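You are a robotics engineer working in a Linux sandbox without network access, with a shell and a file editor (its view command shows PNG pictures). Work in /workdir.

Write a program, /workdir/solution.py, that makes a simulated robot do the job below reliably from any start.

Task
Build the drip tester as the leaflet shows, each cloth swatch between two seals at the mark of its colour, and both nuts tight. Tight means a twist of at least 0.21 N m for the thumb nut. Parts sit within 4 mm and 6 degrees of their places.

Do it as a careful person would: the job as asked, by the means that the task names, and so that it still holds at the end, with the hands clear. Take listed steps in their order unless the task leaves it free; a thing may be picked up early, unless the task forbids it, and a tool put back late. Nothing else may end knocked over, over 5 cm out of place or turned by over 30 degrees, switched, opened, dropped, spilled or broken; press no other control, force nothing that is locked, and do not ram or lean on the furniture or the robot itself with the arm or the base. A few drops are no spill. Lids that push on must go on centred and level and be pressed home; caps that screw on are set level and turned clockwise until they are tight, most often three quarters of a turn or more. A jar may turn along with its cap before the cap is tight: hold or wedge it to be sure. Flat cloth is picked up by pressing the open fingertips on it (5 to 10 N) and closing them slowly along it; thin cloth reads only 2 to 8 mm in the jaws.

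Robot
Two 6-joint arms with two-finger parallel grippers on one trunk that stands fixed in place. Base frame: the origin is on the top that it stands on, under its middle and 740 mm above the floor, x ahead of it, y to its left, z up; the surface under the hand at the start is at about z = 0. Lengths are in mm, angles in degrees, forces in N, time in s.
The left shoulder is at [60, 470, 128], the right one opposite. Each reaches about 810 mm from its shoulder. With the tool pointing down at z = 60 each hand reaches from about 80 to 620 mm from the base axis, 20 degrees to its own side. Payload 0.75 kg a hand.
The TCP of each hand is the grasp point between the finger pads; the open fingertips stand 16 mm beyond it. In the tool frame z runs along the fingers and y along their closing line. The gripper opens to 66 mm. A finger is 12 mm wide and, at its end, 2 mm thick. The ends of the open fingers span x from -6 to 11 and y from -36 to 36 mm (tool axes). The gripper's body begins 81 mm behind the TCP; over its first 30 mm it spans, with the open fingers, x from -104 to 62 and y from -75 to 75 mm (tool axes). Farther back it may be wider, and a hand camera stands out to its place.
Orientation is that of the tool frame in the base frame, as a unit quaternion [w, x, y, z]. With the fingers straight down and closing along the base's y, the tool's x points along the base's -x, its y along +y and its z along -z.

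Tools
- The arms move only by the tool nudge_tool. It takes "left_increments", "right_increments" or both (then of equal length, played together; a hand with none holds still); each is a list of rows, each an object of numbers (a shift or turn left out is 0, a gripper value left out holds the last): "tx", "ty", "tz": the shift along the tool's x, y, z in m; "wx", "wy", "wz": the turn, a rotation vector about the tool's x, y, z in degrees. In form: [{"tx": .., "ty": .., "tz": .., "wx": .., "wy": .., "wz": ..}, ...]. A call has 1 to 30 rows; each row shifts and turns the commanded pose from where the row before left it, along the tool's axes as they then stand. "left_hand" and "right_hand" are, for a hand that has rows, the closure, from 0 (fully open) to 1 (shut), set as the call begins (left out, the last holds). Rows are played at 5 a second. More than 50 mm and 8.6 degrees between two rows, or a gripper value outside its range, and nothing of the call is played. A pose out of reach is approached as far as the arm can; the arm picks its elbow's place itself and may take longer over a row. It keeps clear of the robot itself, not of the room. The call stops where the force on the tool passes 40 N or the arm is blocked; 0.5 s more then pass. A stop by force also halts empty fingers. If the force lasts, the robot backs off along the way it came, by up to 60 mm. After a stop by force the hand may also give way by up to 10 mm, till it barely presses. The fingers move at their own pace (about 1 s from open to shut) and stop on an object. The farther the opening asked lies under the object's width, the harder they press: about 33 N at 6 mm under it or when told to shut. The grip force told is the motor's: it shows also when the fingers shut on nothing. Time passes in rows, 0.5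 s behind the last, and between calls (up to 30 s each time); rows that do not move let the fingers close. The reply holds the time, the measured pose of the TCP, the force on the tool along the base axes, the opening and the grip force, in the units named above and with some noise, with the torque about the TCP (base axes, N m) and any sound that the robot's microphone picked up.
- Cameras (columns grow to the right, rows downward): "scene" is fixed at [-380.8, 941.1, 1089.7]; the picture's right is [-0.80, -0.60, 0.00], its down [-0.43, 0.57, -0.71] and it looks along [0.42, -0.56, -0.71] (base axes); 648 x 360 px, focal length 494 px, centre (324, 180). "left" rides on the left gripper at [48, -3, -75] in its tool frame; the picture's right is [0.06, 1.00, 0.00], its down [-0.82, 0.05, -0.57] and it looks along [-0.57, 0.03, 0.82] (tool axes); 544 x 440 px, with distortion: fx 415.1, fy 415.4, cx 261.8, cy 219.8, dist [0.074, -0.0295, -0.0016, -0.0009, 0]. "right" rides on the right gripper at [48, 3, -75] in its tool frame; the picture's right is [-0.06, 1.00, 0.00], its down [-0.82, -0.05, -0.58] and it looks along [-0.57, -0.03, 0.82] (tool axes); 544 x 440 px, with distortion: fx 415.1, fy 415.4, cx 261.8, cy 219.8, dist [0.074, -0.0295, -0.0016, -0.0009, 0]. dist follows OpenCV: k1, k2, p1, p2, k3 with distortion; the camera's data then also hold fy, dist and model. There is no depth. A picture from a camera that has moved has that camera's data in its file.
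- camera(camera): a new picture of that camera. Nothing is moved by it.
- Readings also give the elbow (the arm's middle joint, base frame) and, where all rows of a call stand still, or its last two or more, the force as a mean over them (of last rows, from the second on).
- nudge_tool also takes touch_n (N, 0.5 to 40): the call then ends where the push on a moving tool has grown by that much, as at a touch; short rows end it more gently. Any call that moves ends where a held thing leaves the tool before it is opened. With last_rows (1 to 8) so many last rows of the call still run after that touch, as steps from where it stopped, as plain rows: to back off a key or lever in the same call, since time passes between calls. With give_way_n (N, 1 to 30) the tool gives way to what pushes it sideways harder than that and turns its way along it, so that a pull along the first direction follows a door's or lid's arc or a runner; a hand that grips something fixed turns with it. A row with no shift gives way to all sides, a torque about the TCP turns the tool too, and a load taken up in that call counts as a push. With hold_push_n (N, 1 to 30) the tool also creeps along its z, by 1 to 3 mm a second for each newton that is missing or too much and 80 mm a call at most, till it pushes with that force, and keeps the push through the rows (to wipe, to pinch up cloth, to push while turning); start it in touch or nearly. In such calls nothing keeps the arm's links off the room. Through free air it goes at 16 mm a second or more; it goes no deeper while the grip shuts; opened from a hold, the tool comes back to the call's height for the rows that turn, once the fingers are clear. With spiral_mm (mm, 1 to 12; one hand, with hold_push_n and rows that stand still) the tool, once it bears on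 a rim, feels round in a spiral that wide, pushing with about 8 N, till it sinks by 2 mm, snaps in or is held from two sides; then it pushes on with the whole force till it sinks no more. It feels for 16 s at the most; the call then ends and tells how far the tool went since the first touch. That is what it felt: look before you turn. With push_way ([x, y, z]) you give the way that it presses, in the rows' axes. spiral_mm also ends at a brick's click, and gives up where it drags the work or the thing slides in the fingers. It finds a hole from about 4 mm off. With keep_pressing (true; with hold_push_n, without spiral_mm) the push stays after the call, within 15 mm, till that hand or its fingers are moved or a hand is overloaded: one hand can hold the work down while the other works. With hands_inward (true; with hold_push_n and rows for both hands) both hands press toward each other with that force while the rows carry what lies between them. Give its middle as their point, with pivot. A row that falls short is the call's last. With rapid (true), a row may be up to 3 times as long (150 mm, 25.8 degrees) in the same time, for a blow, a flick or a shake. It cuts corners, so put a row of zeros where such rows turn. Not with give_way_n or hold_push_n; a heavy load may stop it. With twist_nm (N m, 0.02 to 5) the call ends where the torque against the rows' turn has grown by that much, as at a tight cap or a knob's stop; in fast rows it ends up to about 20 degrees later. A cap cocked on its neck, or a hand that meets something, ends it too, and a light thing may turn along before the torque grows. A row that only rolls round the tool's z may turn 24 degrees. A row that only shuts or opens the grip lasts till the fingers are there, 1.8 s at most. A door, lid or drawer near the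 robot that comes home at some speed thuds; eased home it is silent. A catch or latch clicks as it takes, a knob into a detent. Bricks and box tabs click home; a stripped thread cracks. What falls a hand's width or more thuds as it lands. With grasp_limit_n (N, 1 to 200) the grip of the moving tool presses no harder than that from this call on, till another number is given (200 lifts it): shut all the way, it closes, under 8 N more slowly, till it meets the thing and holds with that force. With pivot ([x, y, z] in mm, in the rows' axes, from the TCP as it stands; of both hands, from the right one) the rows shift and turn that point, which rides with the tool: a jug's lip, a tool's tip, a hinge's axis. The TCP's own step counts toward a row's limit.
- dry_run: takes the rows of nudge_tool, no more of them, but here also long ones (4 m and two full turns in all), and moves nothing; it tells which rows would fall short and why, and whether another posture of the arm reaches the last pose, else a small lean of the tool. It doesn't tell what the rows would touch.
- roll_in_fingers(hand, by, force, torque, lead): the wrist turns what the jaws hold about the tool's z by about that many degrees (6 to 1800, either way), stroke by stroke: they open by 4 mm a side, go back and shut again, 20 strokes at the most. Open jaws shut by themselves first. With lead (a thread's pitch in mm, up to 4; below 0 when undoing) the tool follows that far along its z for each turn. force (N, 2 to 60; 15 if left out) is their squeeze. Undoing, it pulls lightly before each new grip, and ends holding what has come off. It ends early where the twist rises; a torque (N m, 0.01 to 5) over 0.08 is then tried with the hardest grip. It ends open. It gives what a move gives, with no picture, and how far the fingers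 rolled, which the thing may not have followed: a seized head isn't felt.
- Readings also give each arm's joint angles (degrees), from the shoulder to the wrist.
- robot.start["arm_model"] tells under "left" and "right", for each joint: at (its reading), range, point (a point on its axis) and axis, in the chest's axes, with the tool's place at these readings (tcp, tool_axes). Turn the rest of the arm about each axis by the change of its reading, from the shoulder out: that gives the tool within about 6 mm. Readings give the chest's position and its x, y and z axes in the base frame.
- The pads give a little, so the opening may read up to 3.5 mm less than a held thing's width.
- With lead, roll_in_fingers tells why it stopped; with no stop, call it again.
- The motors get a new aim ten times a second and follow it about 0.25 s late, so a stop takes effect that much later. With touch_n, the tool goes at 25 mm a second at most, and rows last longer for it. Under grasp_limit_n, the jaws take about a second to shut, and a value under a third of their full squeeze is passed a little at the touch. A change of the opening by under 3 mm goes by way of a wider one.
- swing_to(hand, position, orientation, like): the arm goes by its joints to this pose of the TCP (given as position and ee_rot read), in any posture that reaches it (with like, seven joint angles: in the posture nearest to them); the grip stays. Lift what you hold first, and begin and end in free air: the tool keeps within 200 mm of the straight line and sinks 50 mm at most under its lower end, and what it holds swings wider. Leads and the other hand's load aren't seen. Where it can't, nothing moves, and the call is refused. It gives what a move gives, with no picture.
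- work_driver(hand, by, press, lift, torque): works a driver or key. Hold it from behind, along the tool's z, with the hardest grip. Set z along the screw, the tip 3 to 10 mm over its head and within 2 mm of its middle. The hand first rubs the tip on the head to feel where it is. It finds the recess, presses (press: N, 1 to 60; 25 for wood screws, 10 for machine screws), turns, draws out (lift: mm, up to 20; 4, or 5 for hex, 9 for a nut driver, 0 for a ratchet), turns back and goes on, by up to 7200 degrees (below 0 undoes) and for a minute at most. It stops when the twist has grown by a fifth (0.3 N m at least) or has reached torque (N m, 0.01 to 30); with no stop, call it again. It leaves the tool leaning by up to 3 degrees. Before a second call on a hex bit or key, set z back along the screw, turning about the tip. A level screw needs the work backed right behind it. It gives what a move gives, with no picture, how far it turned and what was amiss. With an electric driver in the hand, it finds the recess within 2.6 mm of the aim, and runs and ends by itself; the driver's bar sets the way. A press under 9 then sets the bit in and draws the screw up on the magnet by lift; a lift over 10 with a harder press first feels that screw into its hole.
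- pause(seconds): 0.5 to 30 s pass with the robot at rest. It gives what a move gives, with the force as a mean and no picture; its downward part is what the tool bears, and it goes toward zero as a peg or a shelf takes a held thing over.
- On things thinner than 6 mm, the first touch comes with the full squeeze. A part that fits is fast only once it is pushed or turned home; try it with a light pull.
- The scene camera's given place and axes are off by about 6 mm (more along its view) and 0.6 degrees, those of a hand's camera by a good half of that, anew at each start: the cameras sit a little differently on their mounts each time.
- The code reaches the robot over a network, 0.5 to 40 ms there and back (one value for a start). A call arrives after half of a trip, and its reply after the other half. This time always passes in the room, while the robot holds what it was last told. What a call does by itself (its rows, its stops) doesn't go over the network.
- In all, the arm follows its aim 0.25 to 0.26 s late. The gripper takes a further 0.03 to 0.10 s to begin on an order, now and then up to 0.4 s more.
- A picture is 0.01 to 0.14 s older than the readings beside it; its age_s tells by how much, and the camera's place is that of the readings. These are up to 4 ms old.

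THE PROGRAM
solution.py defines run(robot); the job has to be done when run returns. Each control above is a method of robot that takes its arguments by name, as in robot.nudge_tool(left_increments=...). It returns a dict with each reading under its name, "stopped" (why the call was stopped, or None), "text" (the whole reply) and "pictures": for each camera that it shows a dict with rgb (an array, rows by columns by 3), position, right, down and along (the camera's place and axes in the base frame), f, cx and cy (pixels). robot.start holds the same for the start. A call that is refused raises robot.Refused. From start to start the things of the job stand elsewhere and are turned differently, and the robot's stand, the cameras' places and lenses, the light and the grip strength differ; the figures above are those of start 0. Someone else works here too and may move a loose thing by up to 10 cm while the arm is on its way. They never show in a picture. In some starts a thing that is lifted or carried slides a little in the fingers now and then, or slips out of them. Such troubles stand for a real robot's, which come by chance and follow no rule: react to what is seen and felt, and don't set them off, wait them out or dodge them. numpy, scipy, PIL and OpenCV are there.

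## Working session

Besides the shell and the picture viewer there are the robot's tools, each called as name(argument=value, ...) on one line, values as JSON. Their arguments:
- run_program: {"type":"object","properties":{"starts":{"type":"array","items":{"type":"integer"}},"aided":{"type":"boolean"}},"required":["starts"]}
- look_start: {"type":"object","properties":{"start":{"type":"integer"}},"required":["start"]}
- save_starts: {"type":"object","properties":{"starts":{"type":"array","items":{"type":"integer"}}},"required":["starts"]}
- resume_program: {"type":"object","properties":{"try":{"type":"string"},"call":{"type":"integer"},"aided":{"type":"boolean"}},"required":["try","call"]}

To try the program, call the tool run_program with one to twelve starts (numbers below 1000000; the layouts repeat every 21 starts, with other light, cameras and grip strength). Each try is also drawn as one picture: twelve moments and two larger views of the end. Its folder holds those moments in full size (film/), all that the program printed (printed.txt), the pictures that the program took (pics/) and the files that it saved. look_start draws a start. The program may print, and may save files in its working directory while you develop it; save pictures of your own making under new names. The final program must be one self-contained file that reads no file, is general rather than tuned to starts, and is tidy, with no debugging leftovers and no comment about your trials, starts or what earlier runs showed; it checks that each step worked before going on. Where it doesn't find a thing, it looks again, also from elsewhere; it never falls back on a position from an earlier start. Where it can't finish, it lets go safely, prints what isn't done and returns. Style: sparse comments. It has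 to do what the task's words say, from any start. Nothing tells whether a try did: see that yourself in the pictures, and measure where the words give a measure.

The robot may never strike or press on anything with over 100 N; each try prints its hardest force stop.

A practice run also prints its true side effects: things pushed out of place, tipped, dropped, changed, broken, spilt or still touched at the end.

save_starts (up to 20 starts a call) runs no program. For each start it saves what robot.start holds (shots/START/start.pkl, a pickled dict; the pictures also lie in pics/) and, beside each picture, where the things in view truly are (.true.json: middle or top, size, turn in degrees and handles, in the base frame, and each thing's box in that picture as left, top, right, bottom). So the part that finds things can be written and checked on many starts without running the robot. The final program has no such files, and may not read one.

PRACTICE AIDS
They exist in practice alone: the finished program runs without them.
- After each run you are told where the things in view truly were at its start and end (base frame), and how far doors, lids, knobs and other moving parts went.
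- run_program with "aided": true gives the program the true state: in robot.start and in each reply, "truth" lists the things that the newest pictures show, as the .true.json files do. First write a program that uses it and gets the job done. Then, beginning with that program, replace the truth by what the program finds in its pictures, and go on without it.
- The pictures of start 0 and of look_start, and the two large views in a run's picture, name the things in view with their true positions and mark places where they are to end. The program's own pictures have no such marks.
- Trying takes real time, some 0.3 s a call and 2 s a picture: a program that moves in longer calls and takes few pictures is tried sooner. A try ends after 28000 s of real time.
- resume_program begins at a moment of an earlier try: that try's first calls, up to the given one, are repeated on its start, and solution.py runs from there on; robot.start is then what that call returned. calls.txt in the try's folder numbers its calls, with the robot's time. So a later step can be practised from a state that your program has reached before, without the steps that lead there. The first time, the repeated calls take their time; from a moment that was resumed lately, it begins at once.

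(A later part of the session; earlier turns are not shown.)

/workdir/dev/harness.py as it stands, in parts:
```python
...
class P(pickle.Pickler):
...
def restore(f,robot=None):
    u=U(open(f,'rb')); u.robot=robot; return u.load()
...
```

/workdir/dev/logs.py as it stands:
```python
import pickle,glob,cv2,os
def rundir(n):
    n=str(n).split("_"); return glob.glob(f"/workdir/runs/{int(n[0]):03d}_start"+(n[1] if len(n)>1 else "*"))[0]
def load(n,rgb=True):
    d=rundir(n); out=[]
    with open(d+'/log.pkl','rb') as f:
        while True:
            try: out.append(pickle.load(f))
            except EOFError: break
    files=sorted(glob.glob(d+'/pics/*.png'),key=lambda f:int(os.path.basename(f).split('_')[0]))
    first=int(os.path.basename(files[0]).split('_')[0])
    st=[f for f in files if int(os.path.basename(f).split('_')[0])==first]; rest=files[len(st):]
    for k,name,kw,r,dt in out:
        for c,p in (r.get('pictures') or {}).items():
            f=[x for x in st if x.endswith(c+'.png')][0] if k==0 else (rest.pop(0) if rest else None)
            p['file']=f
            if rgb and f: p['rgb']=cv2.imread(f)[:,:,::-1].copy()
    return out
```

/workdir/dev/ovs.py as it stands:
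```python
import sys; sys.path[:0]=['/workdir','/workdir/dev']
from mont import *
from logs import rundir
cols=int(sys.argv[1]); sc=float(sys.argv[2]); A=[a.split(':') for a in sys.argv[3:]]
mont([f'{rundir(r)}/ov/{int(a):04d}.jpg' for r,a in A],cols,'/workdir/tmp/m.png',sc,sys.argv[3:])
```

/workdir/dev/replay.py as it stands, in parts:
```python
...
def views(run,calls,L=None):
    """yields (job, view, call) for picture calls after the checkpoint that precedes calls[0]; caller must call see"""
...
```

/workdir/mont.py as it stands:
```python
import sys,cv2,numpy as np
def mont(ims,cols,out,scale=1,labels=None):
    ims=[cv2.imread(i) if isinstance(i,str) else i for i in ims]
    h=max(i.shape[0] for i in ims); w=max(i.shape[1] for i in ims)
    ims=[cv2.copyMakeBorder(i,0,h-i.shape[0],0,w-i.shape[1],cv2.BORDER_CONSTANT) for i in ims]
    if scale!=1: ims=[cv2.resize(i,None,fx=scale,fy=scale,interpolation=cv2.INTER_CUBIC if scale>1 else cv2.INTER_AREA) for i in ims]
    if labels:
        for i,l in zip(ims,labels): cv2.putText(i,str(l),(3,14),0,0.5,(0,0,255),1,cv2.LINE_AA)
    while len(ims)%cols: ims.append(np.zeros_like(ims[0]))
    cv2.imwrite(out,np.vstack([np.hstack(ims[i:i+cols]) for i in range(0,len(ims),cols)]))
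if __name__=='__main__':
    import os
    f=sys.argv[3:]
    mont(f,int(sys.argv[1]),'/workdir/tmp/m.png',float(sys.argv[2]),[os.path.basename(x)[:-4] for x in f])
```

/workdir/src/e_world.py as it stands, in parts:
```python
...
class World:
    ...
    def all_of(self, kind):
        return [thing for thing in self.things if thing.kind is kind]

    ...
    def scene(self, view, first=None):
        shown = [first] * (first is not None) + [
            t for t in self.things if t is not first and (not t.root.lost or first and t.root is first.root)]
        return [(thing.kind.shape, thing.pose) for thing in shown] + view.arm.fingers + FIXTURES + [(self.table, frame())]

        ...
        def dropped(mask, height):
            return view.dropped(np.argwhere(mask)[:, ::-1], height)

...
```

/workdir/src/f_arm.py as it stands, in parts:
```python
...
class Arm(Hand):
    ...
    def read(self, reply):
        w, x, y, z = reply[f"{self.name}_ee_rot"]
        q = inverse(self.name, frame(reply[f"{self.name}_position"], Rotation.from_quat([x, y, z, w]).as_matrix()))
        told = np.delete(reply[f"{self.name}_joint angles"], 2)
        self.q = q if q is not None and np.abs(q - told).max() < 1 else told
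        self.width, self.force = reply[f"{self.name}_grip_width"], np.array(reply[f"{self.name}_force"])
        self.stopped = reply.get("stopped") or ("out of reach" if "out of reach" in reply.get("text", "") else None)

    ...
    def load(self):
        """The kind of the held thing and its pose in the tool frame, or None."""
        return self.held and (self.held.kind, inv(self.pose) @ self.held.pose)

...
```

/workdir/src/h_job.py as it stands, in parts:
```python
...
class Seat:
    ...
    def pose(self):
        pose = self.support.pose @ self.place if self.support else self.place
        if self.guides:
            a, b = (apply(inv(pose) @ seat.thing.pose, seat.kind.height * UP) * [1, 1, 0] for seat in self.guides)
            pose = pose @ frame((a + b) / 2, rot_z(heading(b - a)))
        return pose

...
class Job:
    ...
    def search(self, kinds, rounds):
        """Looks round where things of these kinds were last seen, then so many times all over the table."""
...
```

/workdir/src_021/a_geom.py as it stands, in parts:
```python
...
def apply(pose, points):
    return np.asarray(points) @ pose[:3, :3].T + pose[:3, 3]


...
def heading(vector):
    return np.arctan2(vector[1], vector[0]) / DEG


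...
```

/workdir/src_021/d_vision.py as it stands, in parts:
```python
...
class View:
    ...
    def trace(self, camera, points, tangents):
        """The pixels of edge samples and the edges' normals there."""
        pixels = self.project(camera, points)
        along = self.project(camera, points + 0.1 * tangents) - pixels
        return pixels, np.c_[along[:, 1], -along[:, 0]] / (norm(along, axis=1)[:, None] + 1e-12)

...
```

View /workdir/tmp/m.png

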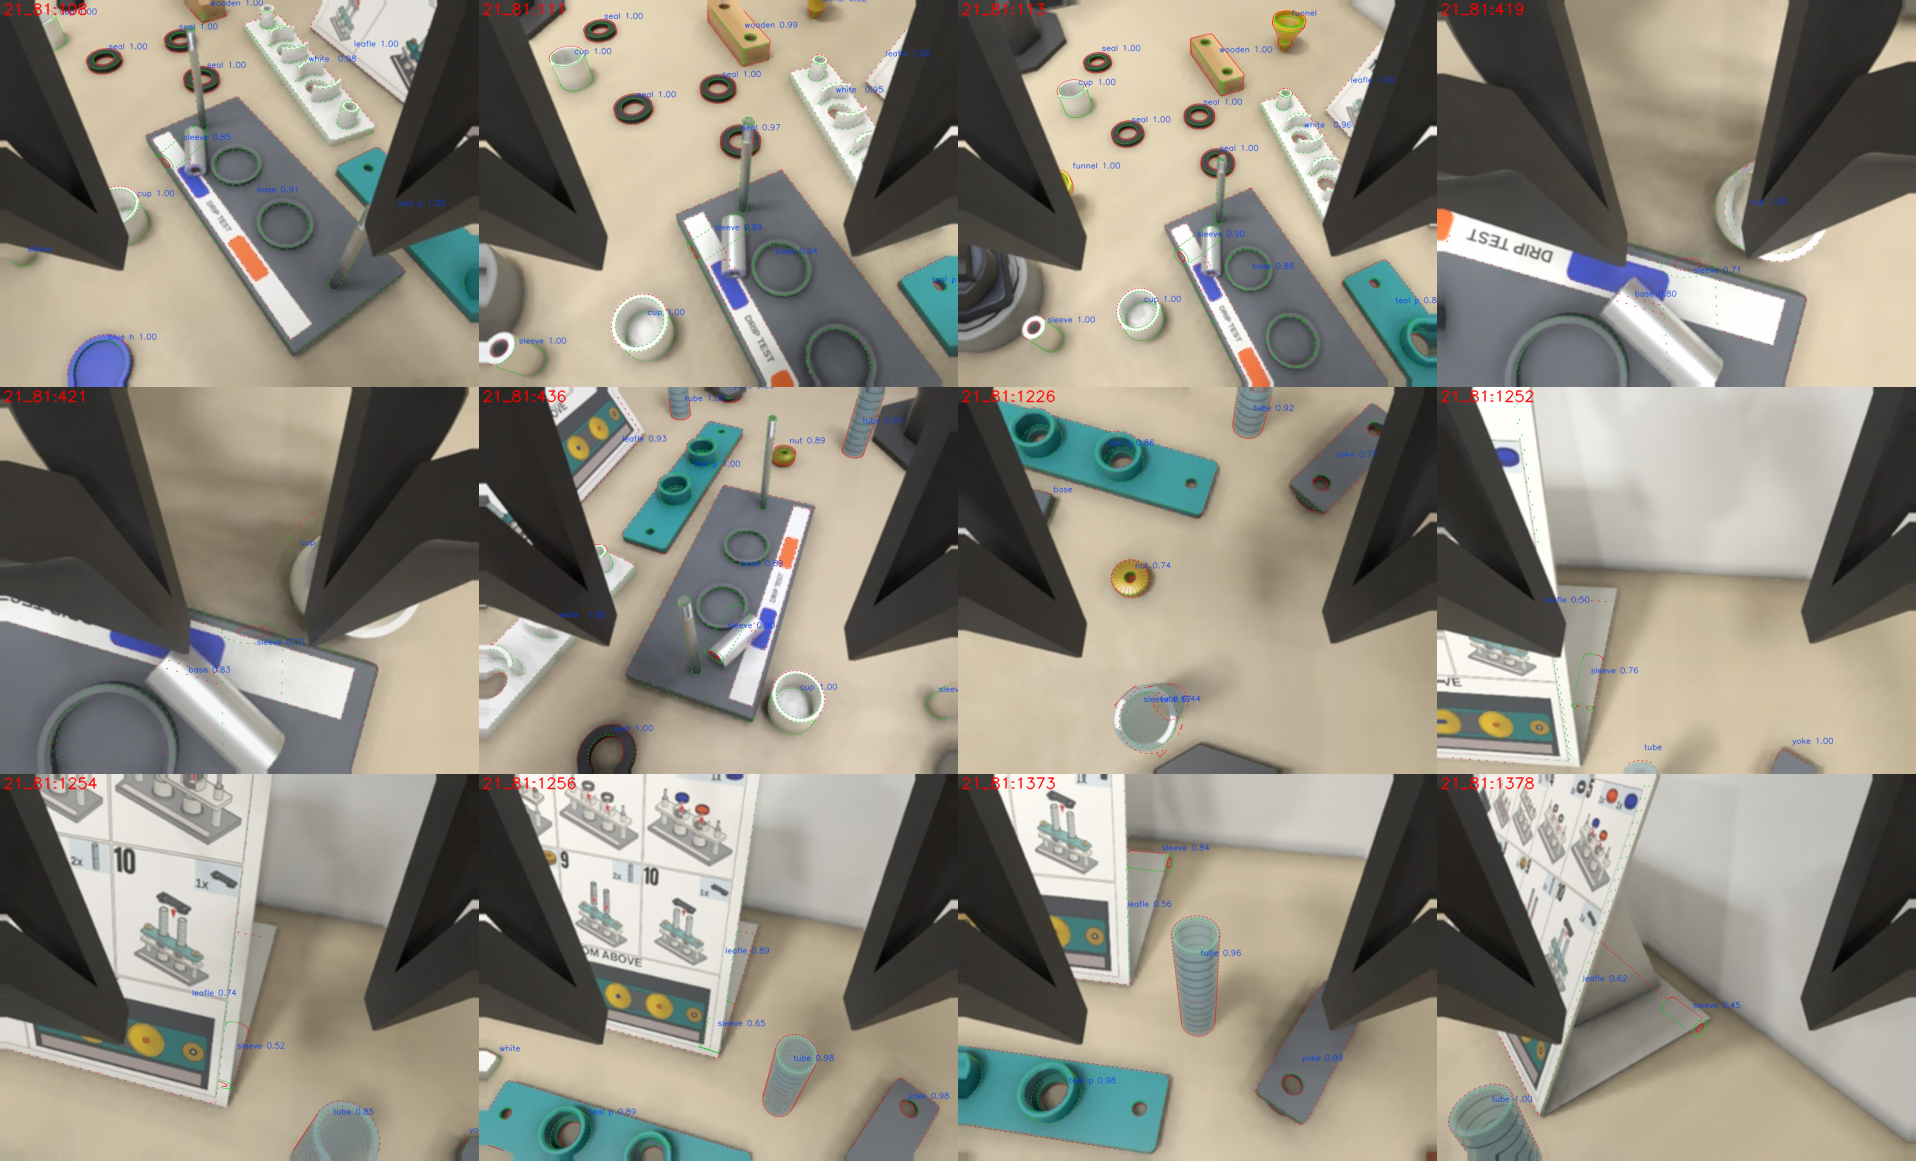

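```bash
cd /workdir; python - <<'E'
import glob,re
for f in sorted(glob.glob('runs/01[789]_start*/trace.txt')+glob.glob('runs/02*_start*/trace.txt')):
    T=open(f).read().split('\n'); out=[]
    for i,l in enumerate(T):
        if 'slipped' in l and 'TROUBLE' in l and 'DROP' not in T[i-1]:
            j=max(k for k in range(i) if 'MOVE' in T[k]); m=re.search(r'real=\S+ (.*?) \[(.*?)\]',T[j]); p=[float(x) for x in m[2].split()]
            seg=T[j:i]; looks=sum(' look' in x for x in seg[[k for k,x in enumerate(seg) if 'jaws 0' in x][0]:]) if any('jaws 0' in x for x in seg) else -1
            ph='lift' if not any(x.endswith(' place') for x in seg) else 'travel' if looks==0 else 'place'
            q=None
            for x in T[i:i+400]:
                m2=re.search(r'MOVE.*real=\S+ '+m[1]+r' \[(.*?)\]( tip \d+)?',x)
                if m2: q=[float(y) for y in m2[1].split()]; break
            out.append('%s/%s/%s'%(m[1].replace(' ',''),ph,'%d%s'%(((p[0]-q[0])**2+(p[1]-q[1])**2)**.5,(m2[2] or '').replace(' tip ','t')) if q else '?'))
    if out: print(f.split('/')[1],*out[:6])
E
for s in 88 89; do echo "== $s"; grep -E "MOVE|TROUBLE|DROP|DEFEAT|CRASH|END|push|FOUND" runs/021_start$s/trace.txt | cut -c1-150 | uniq -f1 | tail -14; done
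```

```text
018_start43 tube/travel/200t89
018_start44 cup/travel/?
018_start47 nut/lift/5t0
018_start48 sleeve/place/187t0
018_start49 nut/travel/229t0
019_start57 whiteplate/travel/3t0
019_start59 funnel/travel/140t68
019_start62 cup/travel/133t0
019_start63 sleeve/place/418t0
019_start64 whiteplate/travel/1t0
019_start65 funnel/travel/289t4
020_start67 sleeve/travel/21t0 bluehoop/travel/3t0 tube/lift/7t90
020_start68 seal/lift/1t0 nut/travel/15t0 nut/travel/4t0
020_start69 nut/travel/406t0
020_start73 whiteplate/lift/3t8
020_start77 sleeve/lift/1t0 funnel/place/78t69
021_start78 tube/travel/151t0 yoke/travel/49t0 funnel/travel/296t68
021_start79 whiteplate/travel/4t0
021_start82 sleeve/travel/?
021_start84 whiteplate/lift/1t0
021_start86 nut/travel/84t0 nut/lift/2t87
== 88
 463   FOUND funnel [(array([341., 356.,  55.]), 'tip 179', '0.94', 2)]
 466   FOUND funnel [(array([342., 355.,  54.]), 'tip 179', '0.95', 3)]
 469 MOVE t=486 real=718 seal [295.  94.  -0.] tip 0 right cost 1.6 tilt 10 turn 45  -> white plate [40.  0. 26.]
 489 MOVE t=510 real=755 teal plate [ 425. -193.    0.] tip 0 right cost 0.4 tilt 10 turn 0  -> base [ 0.   0.  97.9]
 512 MOVE t=539 real=799 nut [ 289. -524.   -0.] tip 0 right cost 0.0 tilt 0 turn 345  -> base [106.6   0.  108.4]
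 560 MOVE t=642 real=967 nut [ 298. -408.   -0.] tip 0 right cost 0.4 tilt 0 turn 15  -> base [-106.6    0.   108.4]
 612 MOVE t=748 real=1162 tube [ 208. -304.    0.] tip 0 right cost 0.0 tilt 0 turn 45  -> teal plate [40.  0. 10.]
 633 MOVE t=776 real=1203 tube [ 326. -290.    0.] tip 0 right cost 0.6 tilt 0 turn 30  -> teal plate [-40.   0.  10.]
 652 MOVE t=802 real=1244 yoke [ 546. -488.    0.] tip 0 right cost 0.5 tilt 20 turn 180  -> teal plate [  0.   0. 120.]
 663 DROP yoke 8 18 [ 426. -207.  258.]
 663 TROUBLE the yoke slipped out of the fingers
 705   FOUND yoke [(array([ 483., -277.,    0.]), 'tip 0', '0.69', 1)]
 853 DEFEAT no yoke is to be found
 854 END t=1152 real=1626
== 89
 675   FOUND funnel [(array([142., 147.,   4.]), 'tip 68', '0.92', 2)]
 678   FOUND funnel [(array([142., 146.,   3.]), 'tip 68', '0.91', 3)]
 684 MOVE t=884 real=1385 funnel [348. 506.  -1.] tip 2 left cost 0.3 tilt 20 turn 0  -> yoke [-40.    0.    1.5]
 695 DROP funnel 6 17 [401. 232. 242.]
 695 TROUBLE the funnel slipped out of the fingers
 699   FOUND funnel [(array([491., 398.,   1.]), 'tip 54', '0.54', 1)]
 701   FOUND funnel [(array([510., 415.,  56.]), 'tip 178', '0.94', 2)]
 703   FOUND funnel [(array([511., 414.,  55.]), 'tip 179', '1.00', 3)]
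 705 MOVE t=919 real=1432 funnel [142. 146.   3.] tip 68 left cost 1.1 tilt 20 turn 0  -> yoke [-40.    0.    1.5]
1261 MOVE t=954 real=1611 funnel [512. 414.  55.] tip 179 left cost 6.1 tilt 140 turn 95  -> table [469.06 494.22  26.  ]
1279 MOVE t=1011 real=1647 funnel [465. 489.  26.] tip 90 left cost 4.0 tilt 40 turn 0  -> yoke [40.   0.   1.5]
1339 TROUBLE the funnel does not go in
1477 DEFEAT no funnel is to be found
1478 END t=1209 real=2022
```

```bash
cd /workdir; sed -n '/^1279 MOVE/,/^136/p' runs/021_start89/trace.txt | grep -vE " l to| r to" | cut -c1-170 | head -60; ls runs/021_start89/ov | tail -75 | head -32 | tr '\n' ' '
```

```text
1279 MOVE t=1011 real=1647 funnel [465. 489.  26.] tip 90 left cost 4.0 tilt 40 turn 0  -> yoke [40.   0.   1.5]
1279  pick
1281   look funn:0.42  B [291.    8.6]
1283   look funn:0.41  B [291.    8.6]
1287   jaws 0 -> 49.5 
1288  place
1290   look funn:0.25 held [0. 0. 0. 0. 0. 0.] B [291.    8.6]
1291  peek
1295   look base:0.76 yoke:0.65 funn:0.31 funn:0.50 tube:0.91 nut:1.00 held [0. 0. 0. 0. 0. 0.] B [291.    8.7]
1298   look funn:0.41 held [0. 0. 0. 0. 0. 0.] B [291.    8.7]
1300   homed [-0.33  0.24 -0.06 -0.02  0.39 -0.14]
1301   rise [ 0.81 -0.58 19.05] 7.5
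1303   look funn:0.26 held [0. 0. 0. 0. 0. 0.] B [291.    8.7]
1304   homed [-0.08 -0.41 -0.2   0.01  0.1   0.08]
1305   rise [ 0.15  1.1  19.05] 7.5
1306  peek
1308   look yoke:0.71 funn:0.43 held [0. 0. 0. 0. 0. 0.] B [291.    8.7]
1311   look funn:0.39 held [0. 0. 0. 0. 0. 0.] B [291.    8.7]
1312   homed [-0.37 -0.19  0.   -0.   -0.01 -0.1 ]
1313   rise [ 0.55  1.   19.04] 7.5
1315   look funn:0.39 held [0. 0. 0. 0. 0. 0.] B [291.    8.7]
1318   homed [ 0.34 -0.04 -0.4   0.13  0.08  0.07]
1319   rise [ 3.62 -0.01 19.05] 7.5
1321   look funn:0.39 held [0. 0. 0. 0. 0. 0.] B [291.    8.7]
1322   homed [ 0.5   0.86  0.14  0.12 -0.22  0.  ]
1323   rise [ 0.86  3.74 19.01] 7.5
1324  peek
1326   look base:0.72 funn:0.40 funn:0.52 nut:1.00 held [0. 0. 0. 0. 0. 0.] B [291.    8.6]
1329   look funn:0.39 held [0. 0. 0. 0. 0. 0.] B [291.    8.6]
1330   homed [ 0.01 -0.19  0.01 -0.11 -0.1  -0.15]
1331   rise [-2.43  0.03 19.13] 7.5
1333   look funn:0.41 held [0. 0. 0. 0. 0. 0.] B [291.    8.6]
1337   homed [ 0.18  1.23  0.07  0.08  0.1  -0.01]
1338   rise [ 1.3  -2.91 19.07] 7.5
1339 TROUBLE the funnel does not go in
1339  recover
1339  put_down
1339  place
1341   look funn:0.48 held [0. 0. 0. 0. 0. 0.] B [291.    8.6]
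1342  peek
1346   look yoke:0.77 leaf:0.17 funn:0.48 funn:0.65 held [0. 0. 0. 0. 0. 0.] B [291.    8.5]
1349   look funn:0.43 held [0. 0. 0. 0. 0. 0.] B [291.    8.5]
1353   homed [-0.64  0.45 -0.08  0.28  0.17 -0.16]
1354   rise [ 0.49  1.62 19.15] 7.5
1356   look funn:0.43 held [0. 0. 0. 0. 0. 0.] B [291.    8.5]
1357   homed [-0.11 -0.8  -0.14  0.15 -0.22 -0.3 ]
1358   rise [ 1.15  1.85 19.33] 7.5
1359  peek
0592.jpg 0595.jpg 0598.jpg 0600.jpg 0602.jpg 0604.jpg 0606.jpg 0617.jpg 0620.jpg 0623.jpg 0625.jpg 0627.jpg 0629.jpg 0631.jpg 0637.jpg 0641.jpg 0644.jpg 0653.jpg 0656.jpg 0658.jpg 0669.jpg 0671.jpg 0673.jpg 0675.jpg 0678.jpg 0680.jpg 0686.jpg 0688.jpg 0699.jpg 0701.jpg 0703.jpg 0705.jpg 
```

```bash
cd /workdir; sed -n '/^1261 MOVE/,/^1279 MOVE/p' runs/021_start89/trace.txt | cut -c1-170; sed -n '/^1359/,$p' runs/021_start89/trace.txt | grep -E "TROUBLE|release|SEATED|FOUND|put_down|rise" | cut -c1-150 | head -20; cd dev; ls ../runs/021_start89/ov | awk -F. '$1>1255 && $1<1300' | tr '\n' ' '; python ovs.py 4 0.44 21_89:1263 21_89:1265 21_89:1271 21_89:1279 21_89:1281 21_89:1283 21_89:1290 21_89:1298 21_88:705 21_88:707 21_88:709 21_88:666
```

```text
1261 MOVE t=954 real=1611 funnel [512. 414.  55.] tip 179 left cost 6.1 tilt 140 turn 95  -> table [469.06 494.22  26.  ]
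1261  pick
1262   l to [506.1 359.1  74.2] miss [ 1.6 -0.9  0.1  0.4 -0.1  0.2] F [ 0. -1.  1.]
1263   look wood:0.48 funn:0.96  B [290.9   8.6]
1264   l to [506.6 372.8  59.2] miss [-0.2  1.6  0.9  0.4 -0.2  0.2] F [ 0. -1.  1.]
1265   look wood:0.27 funn:0.96  B [290.9   8.6]
1266   l to [507.  376.6  54.5] miss [ 0.   1.5  1.   0.4 -0.2  0.2] F [ 0. -0.  1.]
1267   l to [509.9 405.6  18.3] miss [ 0.8  0.8  1.  -0.  -0.2  0.1] F [1. 0. 2.]
1268   jaws 0 -> 49.8 
1269   l to [509.1 405.3  42.1] miss [ 0.1  0.9  1.6  0.1 -0.4 -0. ] F [ 0. -0. -2.]
1269  place
1270   l to [485.5 531.1  60. ] miss [ 0.8  0.3  1.7  0.2 -0.1 -0.1] F [ 0. -0.  1.]
1271   look funn:0.78 held [-0.18  0.21 -0.4  -0.23  0.38 -0.15] B [290.9   8.6]
1272   l to [485.7 531.2  45.5] miss [ 0.8  0.6  1.1  0.4 -0.1  0. ] F [ 0. -0.  2.]
1273   look funn:0.70 held [-0.21  0.22 -0.39 -0.22  0.54 -0.11] B [290.9   8.6]
1274   l to [485.7 531.2  38.5] miss [0.  0.4 0.1 0.3 0.1 0.2] F [0. 1. 2.]
1274   homed [ 0.2   0.35 -0.04  0.31  0.13  0.2 ]
1275   l to [485.7 531.2  31.5] miss [-0.1  0.6 -3.7 -0.2  0.2  0.1] F [-6.  0.  8.]
1275   rise [-0.44 -0.28 -0.51] -3
1275  release
1277   jaws 58 -> 58.1 
1278   l to [466.7 475.   82.5] miss [ 0.4  0.3 -1.2  0.1 -0.2  0.1] F [ 0.  1. -1.]
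1279   look funn:0.63  B [291.    8.6]
1279   SEATED [ 0.   1.4 -6.  -2.6 -0.  -0. ] 0.6304347826086957
1279 MOVE t=1011 real=1647 funnel [465. 489.  26.] tip 90 left cost 4.0 tilt 40 turn 0  -> yoke [40.   0.   1.5]
1368   rise [ 0.79  1.32 19.14] 7.5
1372   rise [ 2.6   0.24 19.11] 7.5
1377   rise [ 0.3   3.21 19.38] 7.5
1387   rise [-1.19  0.73 19.45] 7.5
1391   rise [ 1.55 -0.83 19.31] 7.5
1392 TROUBLE the funnel does not go in
1392  put_down
1448   rise [ 3.23  2.08 18.95] 7.5
1452   rise [ 1.12  1.09 18.16] 7.5
1460   rise [ 1.05  1.64 16.95] 7.5
1465   rise [ 2.01  1.06 16.39] 7.5
1472   rise [-1.02  3.5   8.99] 7.5
1473  release
1477   SEATED [0. 0. 0. 0. 0. 0.] None
1263.jpg 1265.jpg 1271.jpg 1273.jpg 1279.jpg 1281.jpg 1283.jpg 1290.jpg 1295.jpg 1298.jpg [ WARN:0@0.043] global loadsave.cpp:275 findDecoder imread_('/workdir/runs/021_start88/ov/0666.jpg'): can't open/read file: check file path/integrity
Traceback (most recent call last):
  File "/workdir/dev/ovs.py", line 5, in <module>
    mont([f'{rundir(r)}/ov/{int(a):04d}.jpg' for r,a in A],cols,'/workdir/tmp/m.png',sc,sys.argv[3:])
    ~~~~^^^^^^^^^^^^^^^^^^^^^^^^^^^^^^^^^^^^^^^^^^^^^^^^^^^^^^^^^^^^^^^^^^^^^^^^^^^^^^^^^^^^^^^^^^^^^
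  File "/workdir/mont.py", line 4, in mont
    h=max(i.shape[0] for i in ims); w=max(i.shape[1] for i in ims)
  File "/workdir/mont.py", line 4, in <genexpr>
    h=max(i.shape[0] for i in ims); w=max(i.shape[1] for i in ims)
          ^^^^^^^
AttributeError: 'NoneType' object has no attribute 'shape'
```

```bash
cd /workdir/dev; sed -i 's#^mont(.*#import glob\ndef near(r,a): return min(glob.glob(rundir(r)+"/ov/*.jpg"),key=lambda f:abs(int(f[-8:-4])-int(a)-.1))\nF=[near(*x) for x in A]; mont(F,cols,"/workdir/tmp/m.png",sc,[r+":"+f[-8:-4] for (r,a),f in zip(A,F)])#' ovs.py; python ovs.py 4 0.44 21_89:1265 21_89:1271 21_89:1279 21_89:1281 21_89:1283 21_89:1290 21_89:1298 21_89:1477 21_88:667 21_88:705 21_88:707 21_88:709
```

```text
(no output)
```

View /workdir/tmp/m.png

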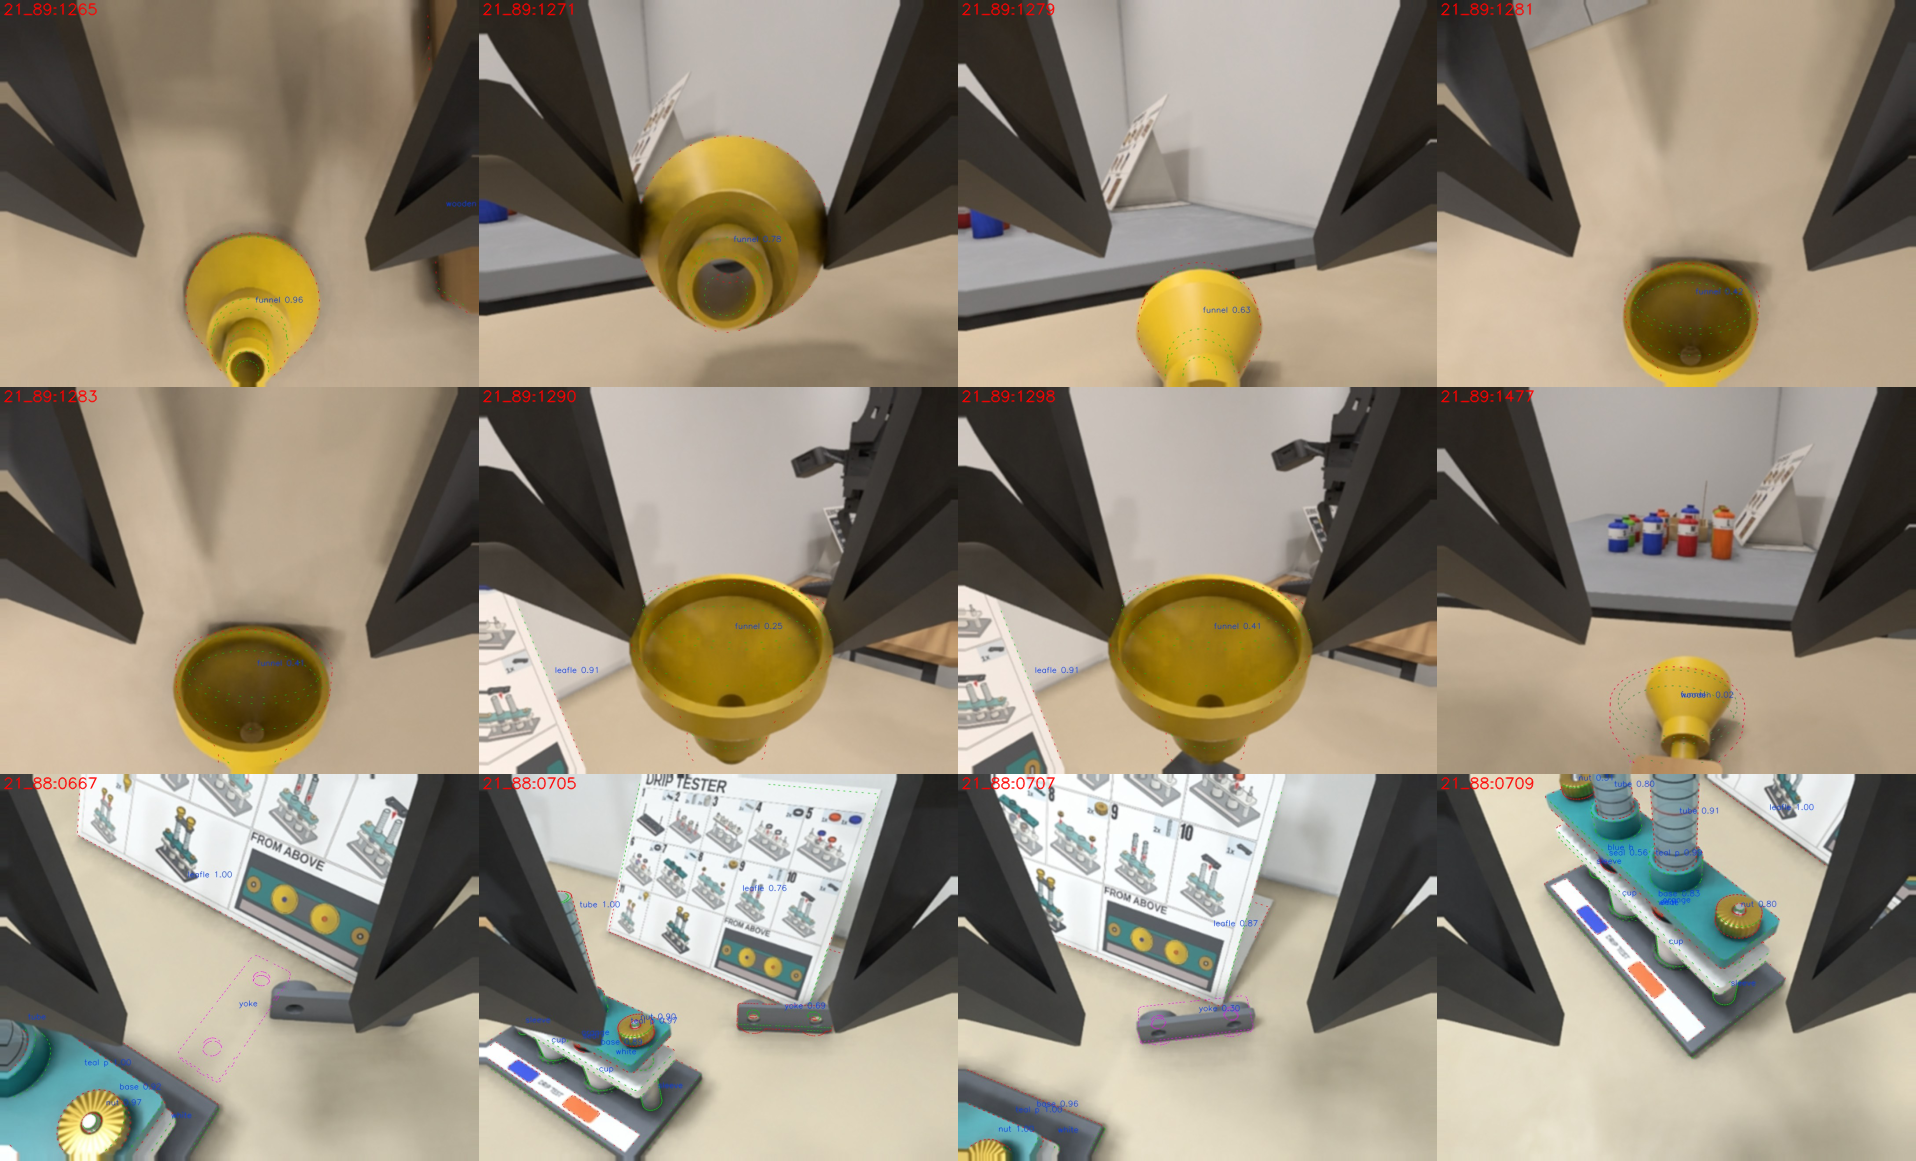

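```bash
cd /workdir; sed -n '/^ 718 MOVE/,$p' runs/021_start82/trace.txt | grep -vE " l to| r to|examine|park" | cut -c1-150 | head -48; python - <<'E'
import glob,re,collections
D=collections.defaultdict(list)
for f in sorted(glob.glob('runs/02*_start*/trace.txt')+glob.glob('runs/019_start*/trace.txt')):
    T=open(f).read().split('\n')
    for i,l in enumerate(T):
        m=re.search(r'MOVE.*real=\S+ (.*?) \[(.*?)\] tip (\d+)',l)
        if not m: continue
        a=[];ok=None
        for x in T[i+1:]:
            if ' look' in x:
                v=[float(y) for y in re.findall(m[1][:4]+r':(\d\.\d\d)',x)]; a.append(max(v) if v else None)
            if 'TROUBLE' in x: ok=False;break
            if x.endswith(' place'): ok=True;break
        if len(a)>=2 and a[-1] is not None and a[-1]<.6: print(f.split('/')[1],l[:4],m[1],m[3],a,ok)
E
```

```text
 718 MOVE t=304 real=589 sleeve [580. 462.  10.] tip 90 left cost 5.7 tilt 45 turn 0  -> table [420. 580.   0.]
 718  pick
 720   look leaf:0.38 slee:0.98  B [295.8  38.8]
 722   look leaf:0.35 slee:0.96  B [295.8  38.8]
 726   jaws 0 -> 17.3 
 727  place
 729   look wood:0.55 slee:0.85 held [ 0.33  0.07  0.76  0.24 -0.75  0.3 ] B [295.8  38.9]
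 731   look slee:0.88 held [ 0.3   0.08  0.87  0.23 -0.78  0.29] B [295.7  38.9]
 732   homed [ 0.04  0.31  0.05 -0.01 -0.04  0.19]
 733   rise [ 1.51  0.48 -1.3 ] -3
 733  release
 735   jaws 26 -> 25.9 
 737   look funn:0.52 slee:1.00  B [295.7  38.9]
 737   SEATED [0.6 0.6 0.  0.  0.  0. ] 1.0
 737 MOVE t=369 real=636 sleeve [421. 581.   0.] tip 0 left cost 0.6 tilt 10 turn 15  -> base [-106.6    0.    13.4]
 737  pick
 739   look slee:1.00  B [295.7  38.9]
 741   look slee:0.97  B [295.7  38.9]
 744   jaws 0 -> 18.7 
 745  place
 747   look base:1.00 slee:0.75 held [-0.84  0.12 -1.26  0.11 -0.45 -0.03] B [295.7  38.8]
 749   look base:0.99 slee:0.85 held [-0.78  0.13 -1.34  0.12 -0.55 -0.02] B [295.7  38.8]
 753   homed [ 0.47  1.04 -0.33  0.1   0.13  0.11]
 754   rise [ -0.32  -0.13 106.35] 105.6
 755   deep [0.03 0.99 0.83]
 755  release
 757   jaws 26 -> 25.6 
 759   look base:0.98  B [295.8  38.7]
 759   SEATED [ 0.  0.  0.  0.  0. -0.] None
 759 MOVE t=403 real=697 funnel [341. 408.   6.] tip 68 left cost 3.3 tilt 30 turn 0  -> wooden block [-40.    0.   10.5]
 759  pick
 761   look funn:0.96 seal:1.00  B [295.7  38.7]
 763   look funn:0.96 seal:1.00  B [295.7  38.7]
 766   jaws 0 -> 50.1 
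 767  place
 769   look funn:0.75 held [-0.45  0.   -0.41 -0.42  0.46  0.25] B [295.8  38.7]
 770  peek
 773   look funn:0.79 held [-0.39 -0.01 -0.49 -0.38  0.5   0.22] B [295.8  38.7]
 776   look wood:0.92 funn:0.78 held [-0.42 -0.01 -0.44 -0.4   0.45  0.23] B [295.8  38.7]
 777   homed [-0.25  0.36 -0.1  -0.04  0.12 -0.15]
 778   rise [ 0.1   6.72 16.16] 7.5
 780   look wood:0.88 funn:0.76 held [-0.68 -0.01 -0.27 -0.4   2.97  0.2 ] B [295.8  38.7]
 781   homed [-0.52  0.2   0.31 -0.05 -0.27 -0.04]
 782   rise [-0.76 -0.05  8.01] 7.5
 783   deep [-1.57  2.17  0.29]
 783  release
 785   jaws 58 -> 57.5 
 787   look funn:0.98  B [295.7  38.7]
019_start54  126 sleeve 90 [0.39, 0.33] True
019_start54  467 cup 0 [1.0, 0.04] False
019_start63  456 sleeve 90 [0.44, 0.29] False
019_start63  582 sleeve 88 [0.62, 0.38] True
020_start70  356 sleeve 90 [0.36, 0.47] True
020_start72  469 nut 0 [0.65, 0.48] True
020_start75  124 sleeve 87 [0.53, 0.05] False
020_start75  178 sleeve 90 [0.48, 0.0] False
020_start75  195 sleeve 90 [0.4, 0.05] False
020_start75  213 sleeve 87 [0.41, 0.0] False
020_start75  229 sleeve 90 [0.36, 0.0] False
020_start77 1357 funnel 68 [0.51, 0.52] True
020_start77 1407 funnel 90 [0.33, 0.34] True
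021_start78 2862 funnel 99 [0.44, 0.34] True
021_start81  534 sleeve 91 [0.16, 0.21] False
021_start81 1095 sleeve 86 [0.17, 0.13] False
021_start81 1356 sleeve 125 [0.0, 0.0] False
021_start82  324 sleeve 90 [0.7, 0.38] False
021_start83 2115 tube 0 [0.45, 0.47] True
021_start89 1279 funnel 90 [0.42, 0.41] True
```

```bash
cd /workdir; sed -n '/^ 787/,$p' runs/021_start82/trace.txt | grep -vE " l to| r to|examine|park" | cut -c1-150 | head -40; cd dev; python ovs.py 4 0.44 21_82:142 21_82:326 21_82:328 21_82:790 21_82:913 21_82:915 21_82:923 21_82:930
```

```text
 787   look funn:0.98  B [295.7  38.7]
 787   SEATED [-0.1  0.4 -0.1  0.3  0.  -0. ] 0.9807692307692307
 911 MOVE t=458 real=893 sleeve [372. 409.  10.] tip 90 left cost 15.0 tilt 90 turn 225 w50 -> table [489.49 457.32  10.  ]
 911  pick
 913   look wood:0.73 funn:1.00 seal:0.76 slee:0.62  B [295.7  38.7]
 915   look wood:0.76 funn:0.88 seal:0.74 slee:0.62  B [295.7  38.7]
 918   jaws 0 -> 49.5 
 919  place
 920 TROUBLE the sleeve slipped out of the fingers
 920  recover
 921   jaws 10.0 -> 10.0 
 922  review
 925   FOUND sleeve [(array([653., 319.,  10.]), 'tip 90', '0.60', 1)]
 925   look funn:0.92  B [295.8  38.7]
 927   look slee:0.50?  B [295.8  38.7]
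 929   FOUND sleeve [(array([481., 269.,  10.]), 'tip 90', '0.77', 1)]
 929   look   B [295.8  38.7]
 931 CRASH Traceback (most recent call last):
  File "/workdir/dev/harness.py", line 95, in run
    try: job.build()
         ~~~~~~~~~^^
  File "/workdir/src/h_job.py", line 541, in build
    self.advance(step, afresh=len(troubles[number]) % 2 == 0)
    ~~~~~~~~~~~~^^^^^^^^^^^^^^^^^^^^^^^^^^^^^^^^^^^^^^^^^^^^^
  File "/workdir/dev/harness.py", line 45, in g
    r=f(s,*a,**k)
  File "/workdir/src/h_job.py", line 512, in advance
    return self.review(step)
           ~~~~~~~~~~~^^^^^^
  File "/workdir/dev/harness.py", line 45, in g
    r=f(s,*a,**k)
  File "/workdir/src/h_job.py", line 500, in review
    self.search([kind], rounds=0)
    ~~~~~~~~~~~^^^^^^^^^^^^^^^^^^
  File "/workdir/src/h_job.py", line 167, in search
    ~~~~~~~~~~~~^^^^^^^^^^^^^^^^^^^^^
  File "/workdir/dev/harness.py", line 45, in g
    r=f(s,*a,**k)
    return self.look(arm)
           ~~~~~~~~~^^^^^
```

View /workdir/tmp/m.png

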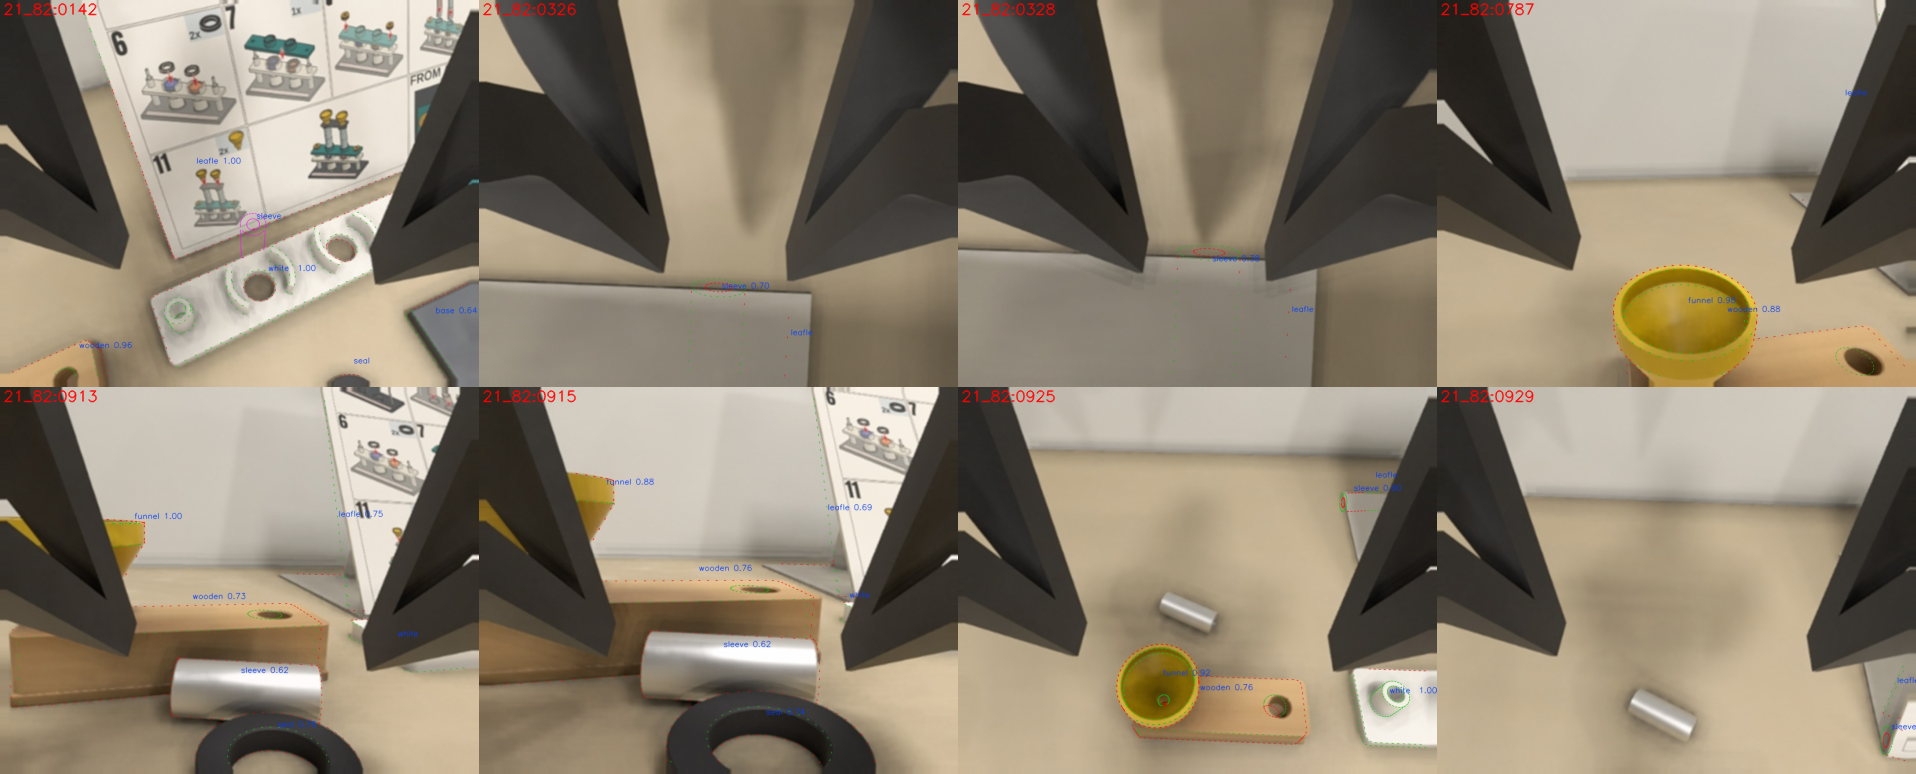

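```bash
cd /workdir/dev; export OMP_NUM_THREADS=1 OPENBLAS_NUM_THREADS=1; python - <<'E'
from replay import *
for s in range(78,90):
    d=rundir('21_%d'%s); job=harness.restore(sorted(glob.glob(d+'/ck/0*.pkl'))[0]); w=job.world
    c=w.table.cloud; c=c[c[:,2]>-1][:,:2].round()
    print(s,c.tolist(),[(t.pose[:2,3].round().tolist(),round(heading(t.pose[:,0]))) for t in w.all_of(LEAFLET)])
L=load('21_81',False)
for c,px in ((1378,[(1709-1437,1020-774),(1542-1437,1116-774)]),(1373,[(1173-958,850-774),(1132-958,985-774)]),(1252,[(1617-1437,588-387),(1585-1437,765-387)])):
  for job,v,k in views('21_81',[c],L):
    w=job.world; w.see(v)
    if k==c:
        p=v.size-np.array(px)/0.88; P=v.dropped(p,1); print(c,P.round(),apply(inv(w.all_of(LEAFLET)[0].pose),P).round())
E
python - <<'E'
import sys; sys.path[:0]=['/workdir']
from mont import mont
import glob
mont([glob.glob('/workdir/shots/%d/pics/*scene.png'%s)[0] for s in (0,3,7,10,12,15,18,24,31)],3,'/workdir/tmp/m.png',0.9)
E
```

```text
78 [[-68.0, 590.0], [-64.0, -716.0], [750.0, 592.0], [754.0, -714.0]] [([538.0, 19.0], -90)]
79 [[-72.0, -661.0], [-33.0, 667.0], [736.0, -685.0], [775.0, 642.0]] [([530.0, -127.0], -86)]
80 [[-69.0, -568.0], [-35.0, 784.0], [746.0, -588.0], [781.0, 763.0]] [([514.0, 27.0], -85)]
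81 [[-107.0, -767.0], [-97.0, 551.0], [687.0, -773.0], [697.0, 545.0]] [([483.0, -107.0], -90)]
82 [[-70.0, -556.0], [-67.0, 764.0], [756.0, -558.0], [759.0, 762.0]] [([481.0, 106.0], -92)]
83 [[-53.0, 561.0], [-24.0, -810.0], [746.0, 578.0], [775.0, -793.0]] [([507.0, -149.0], -83)]
84 [[-81.0, -555.0], [-10.0, 807.0], [733.0, -597.0], [803.0, 765.0]] [([531.0, 39.0], -88)]
85 [[-97.0, -567.0], [-54.0, 764.0], [723.0, -594.0], [766.0, 738.0]] [([485.0, 158.0], -94)]
86 [[-78.0, 653.0], [-70.0, -707.0], [760.0, 658.0], [768.0, -702.0]] [([501.0, -109.0], -96)]
87 [[-77.0, 648.0], [-71.0, -667.0], [752.0, 652.0], [758.0, -663.0]] [([535.0, 8.0], -91)]
88 [[-81.0, 589.0], [-67.0, -714.0], [744.0, 598.0], [757.0, -705.0]] [([532.0, -85.0], -90)]
89 [[-78.0, -693.0], [-68.0, 645.0], [772.0, -700.0], [781.0, 638.0]] [([533.0, 58.0], -89)]
1378 [[ 671. -316.    1.]
 [ 482. -316.    1.]] [[212. 190.   1.]
 [211.   2.   1.]]
1373 [[ 684. -320.    1.]
 [ 483. -320.    1.]] [[214. 201.   1.]
 [212.   0.   1.]]
1252 [[ 674. -317.    1.]
 [ 482. -322.    1.]] [[215. 195.   1.]
 [222.   4.   1.]]
```

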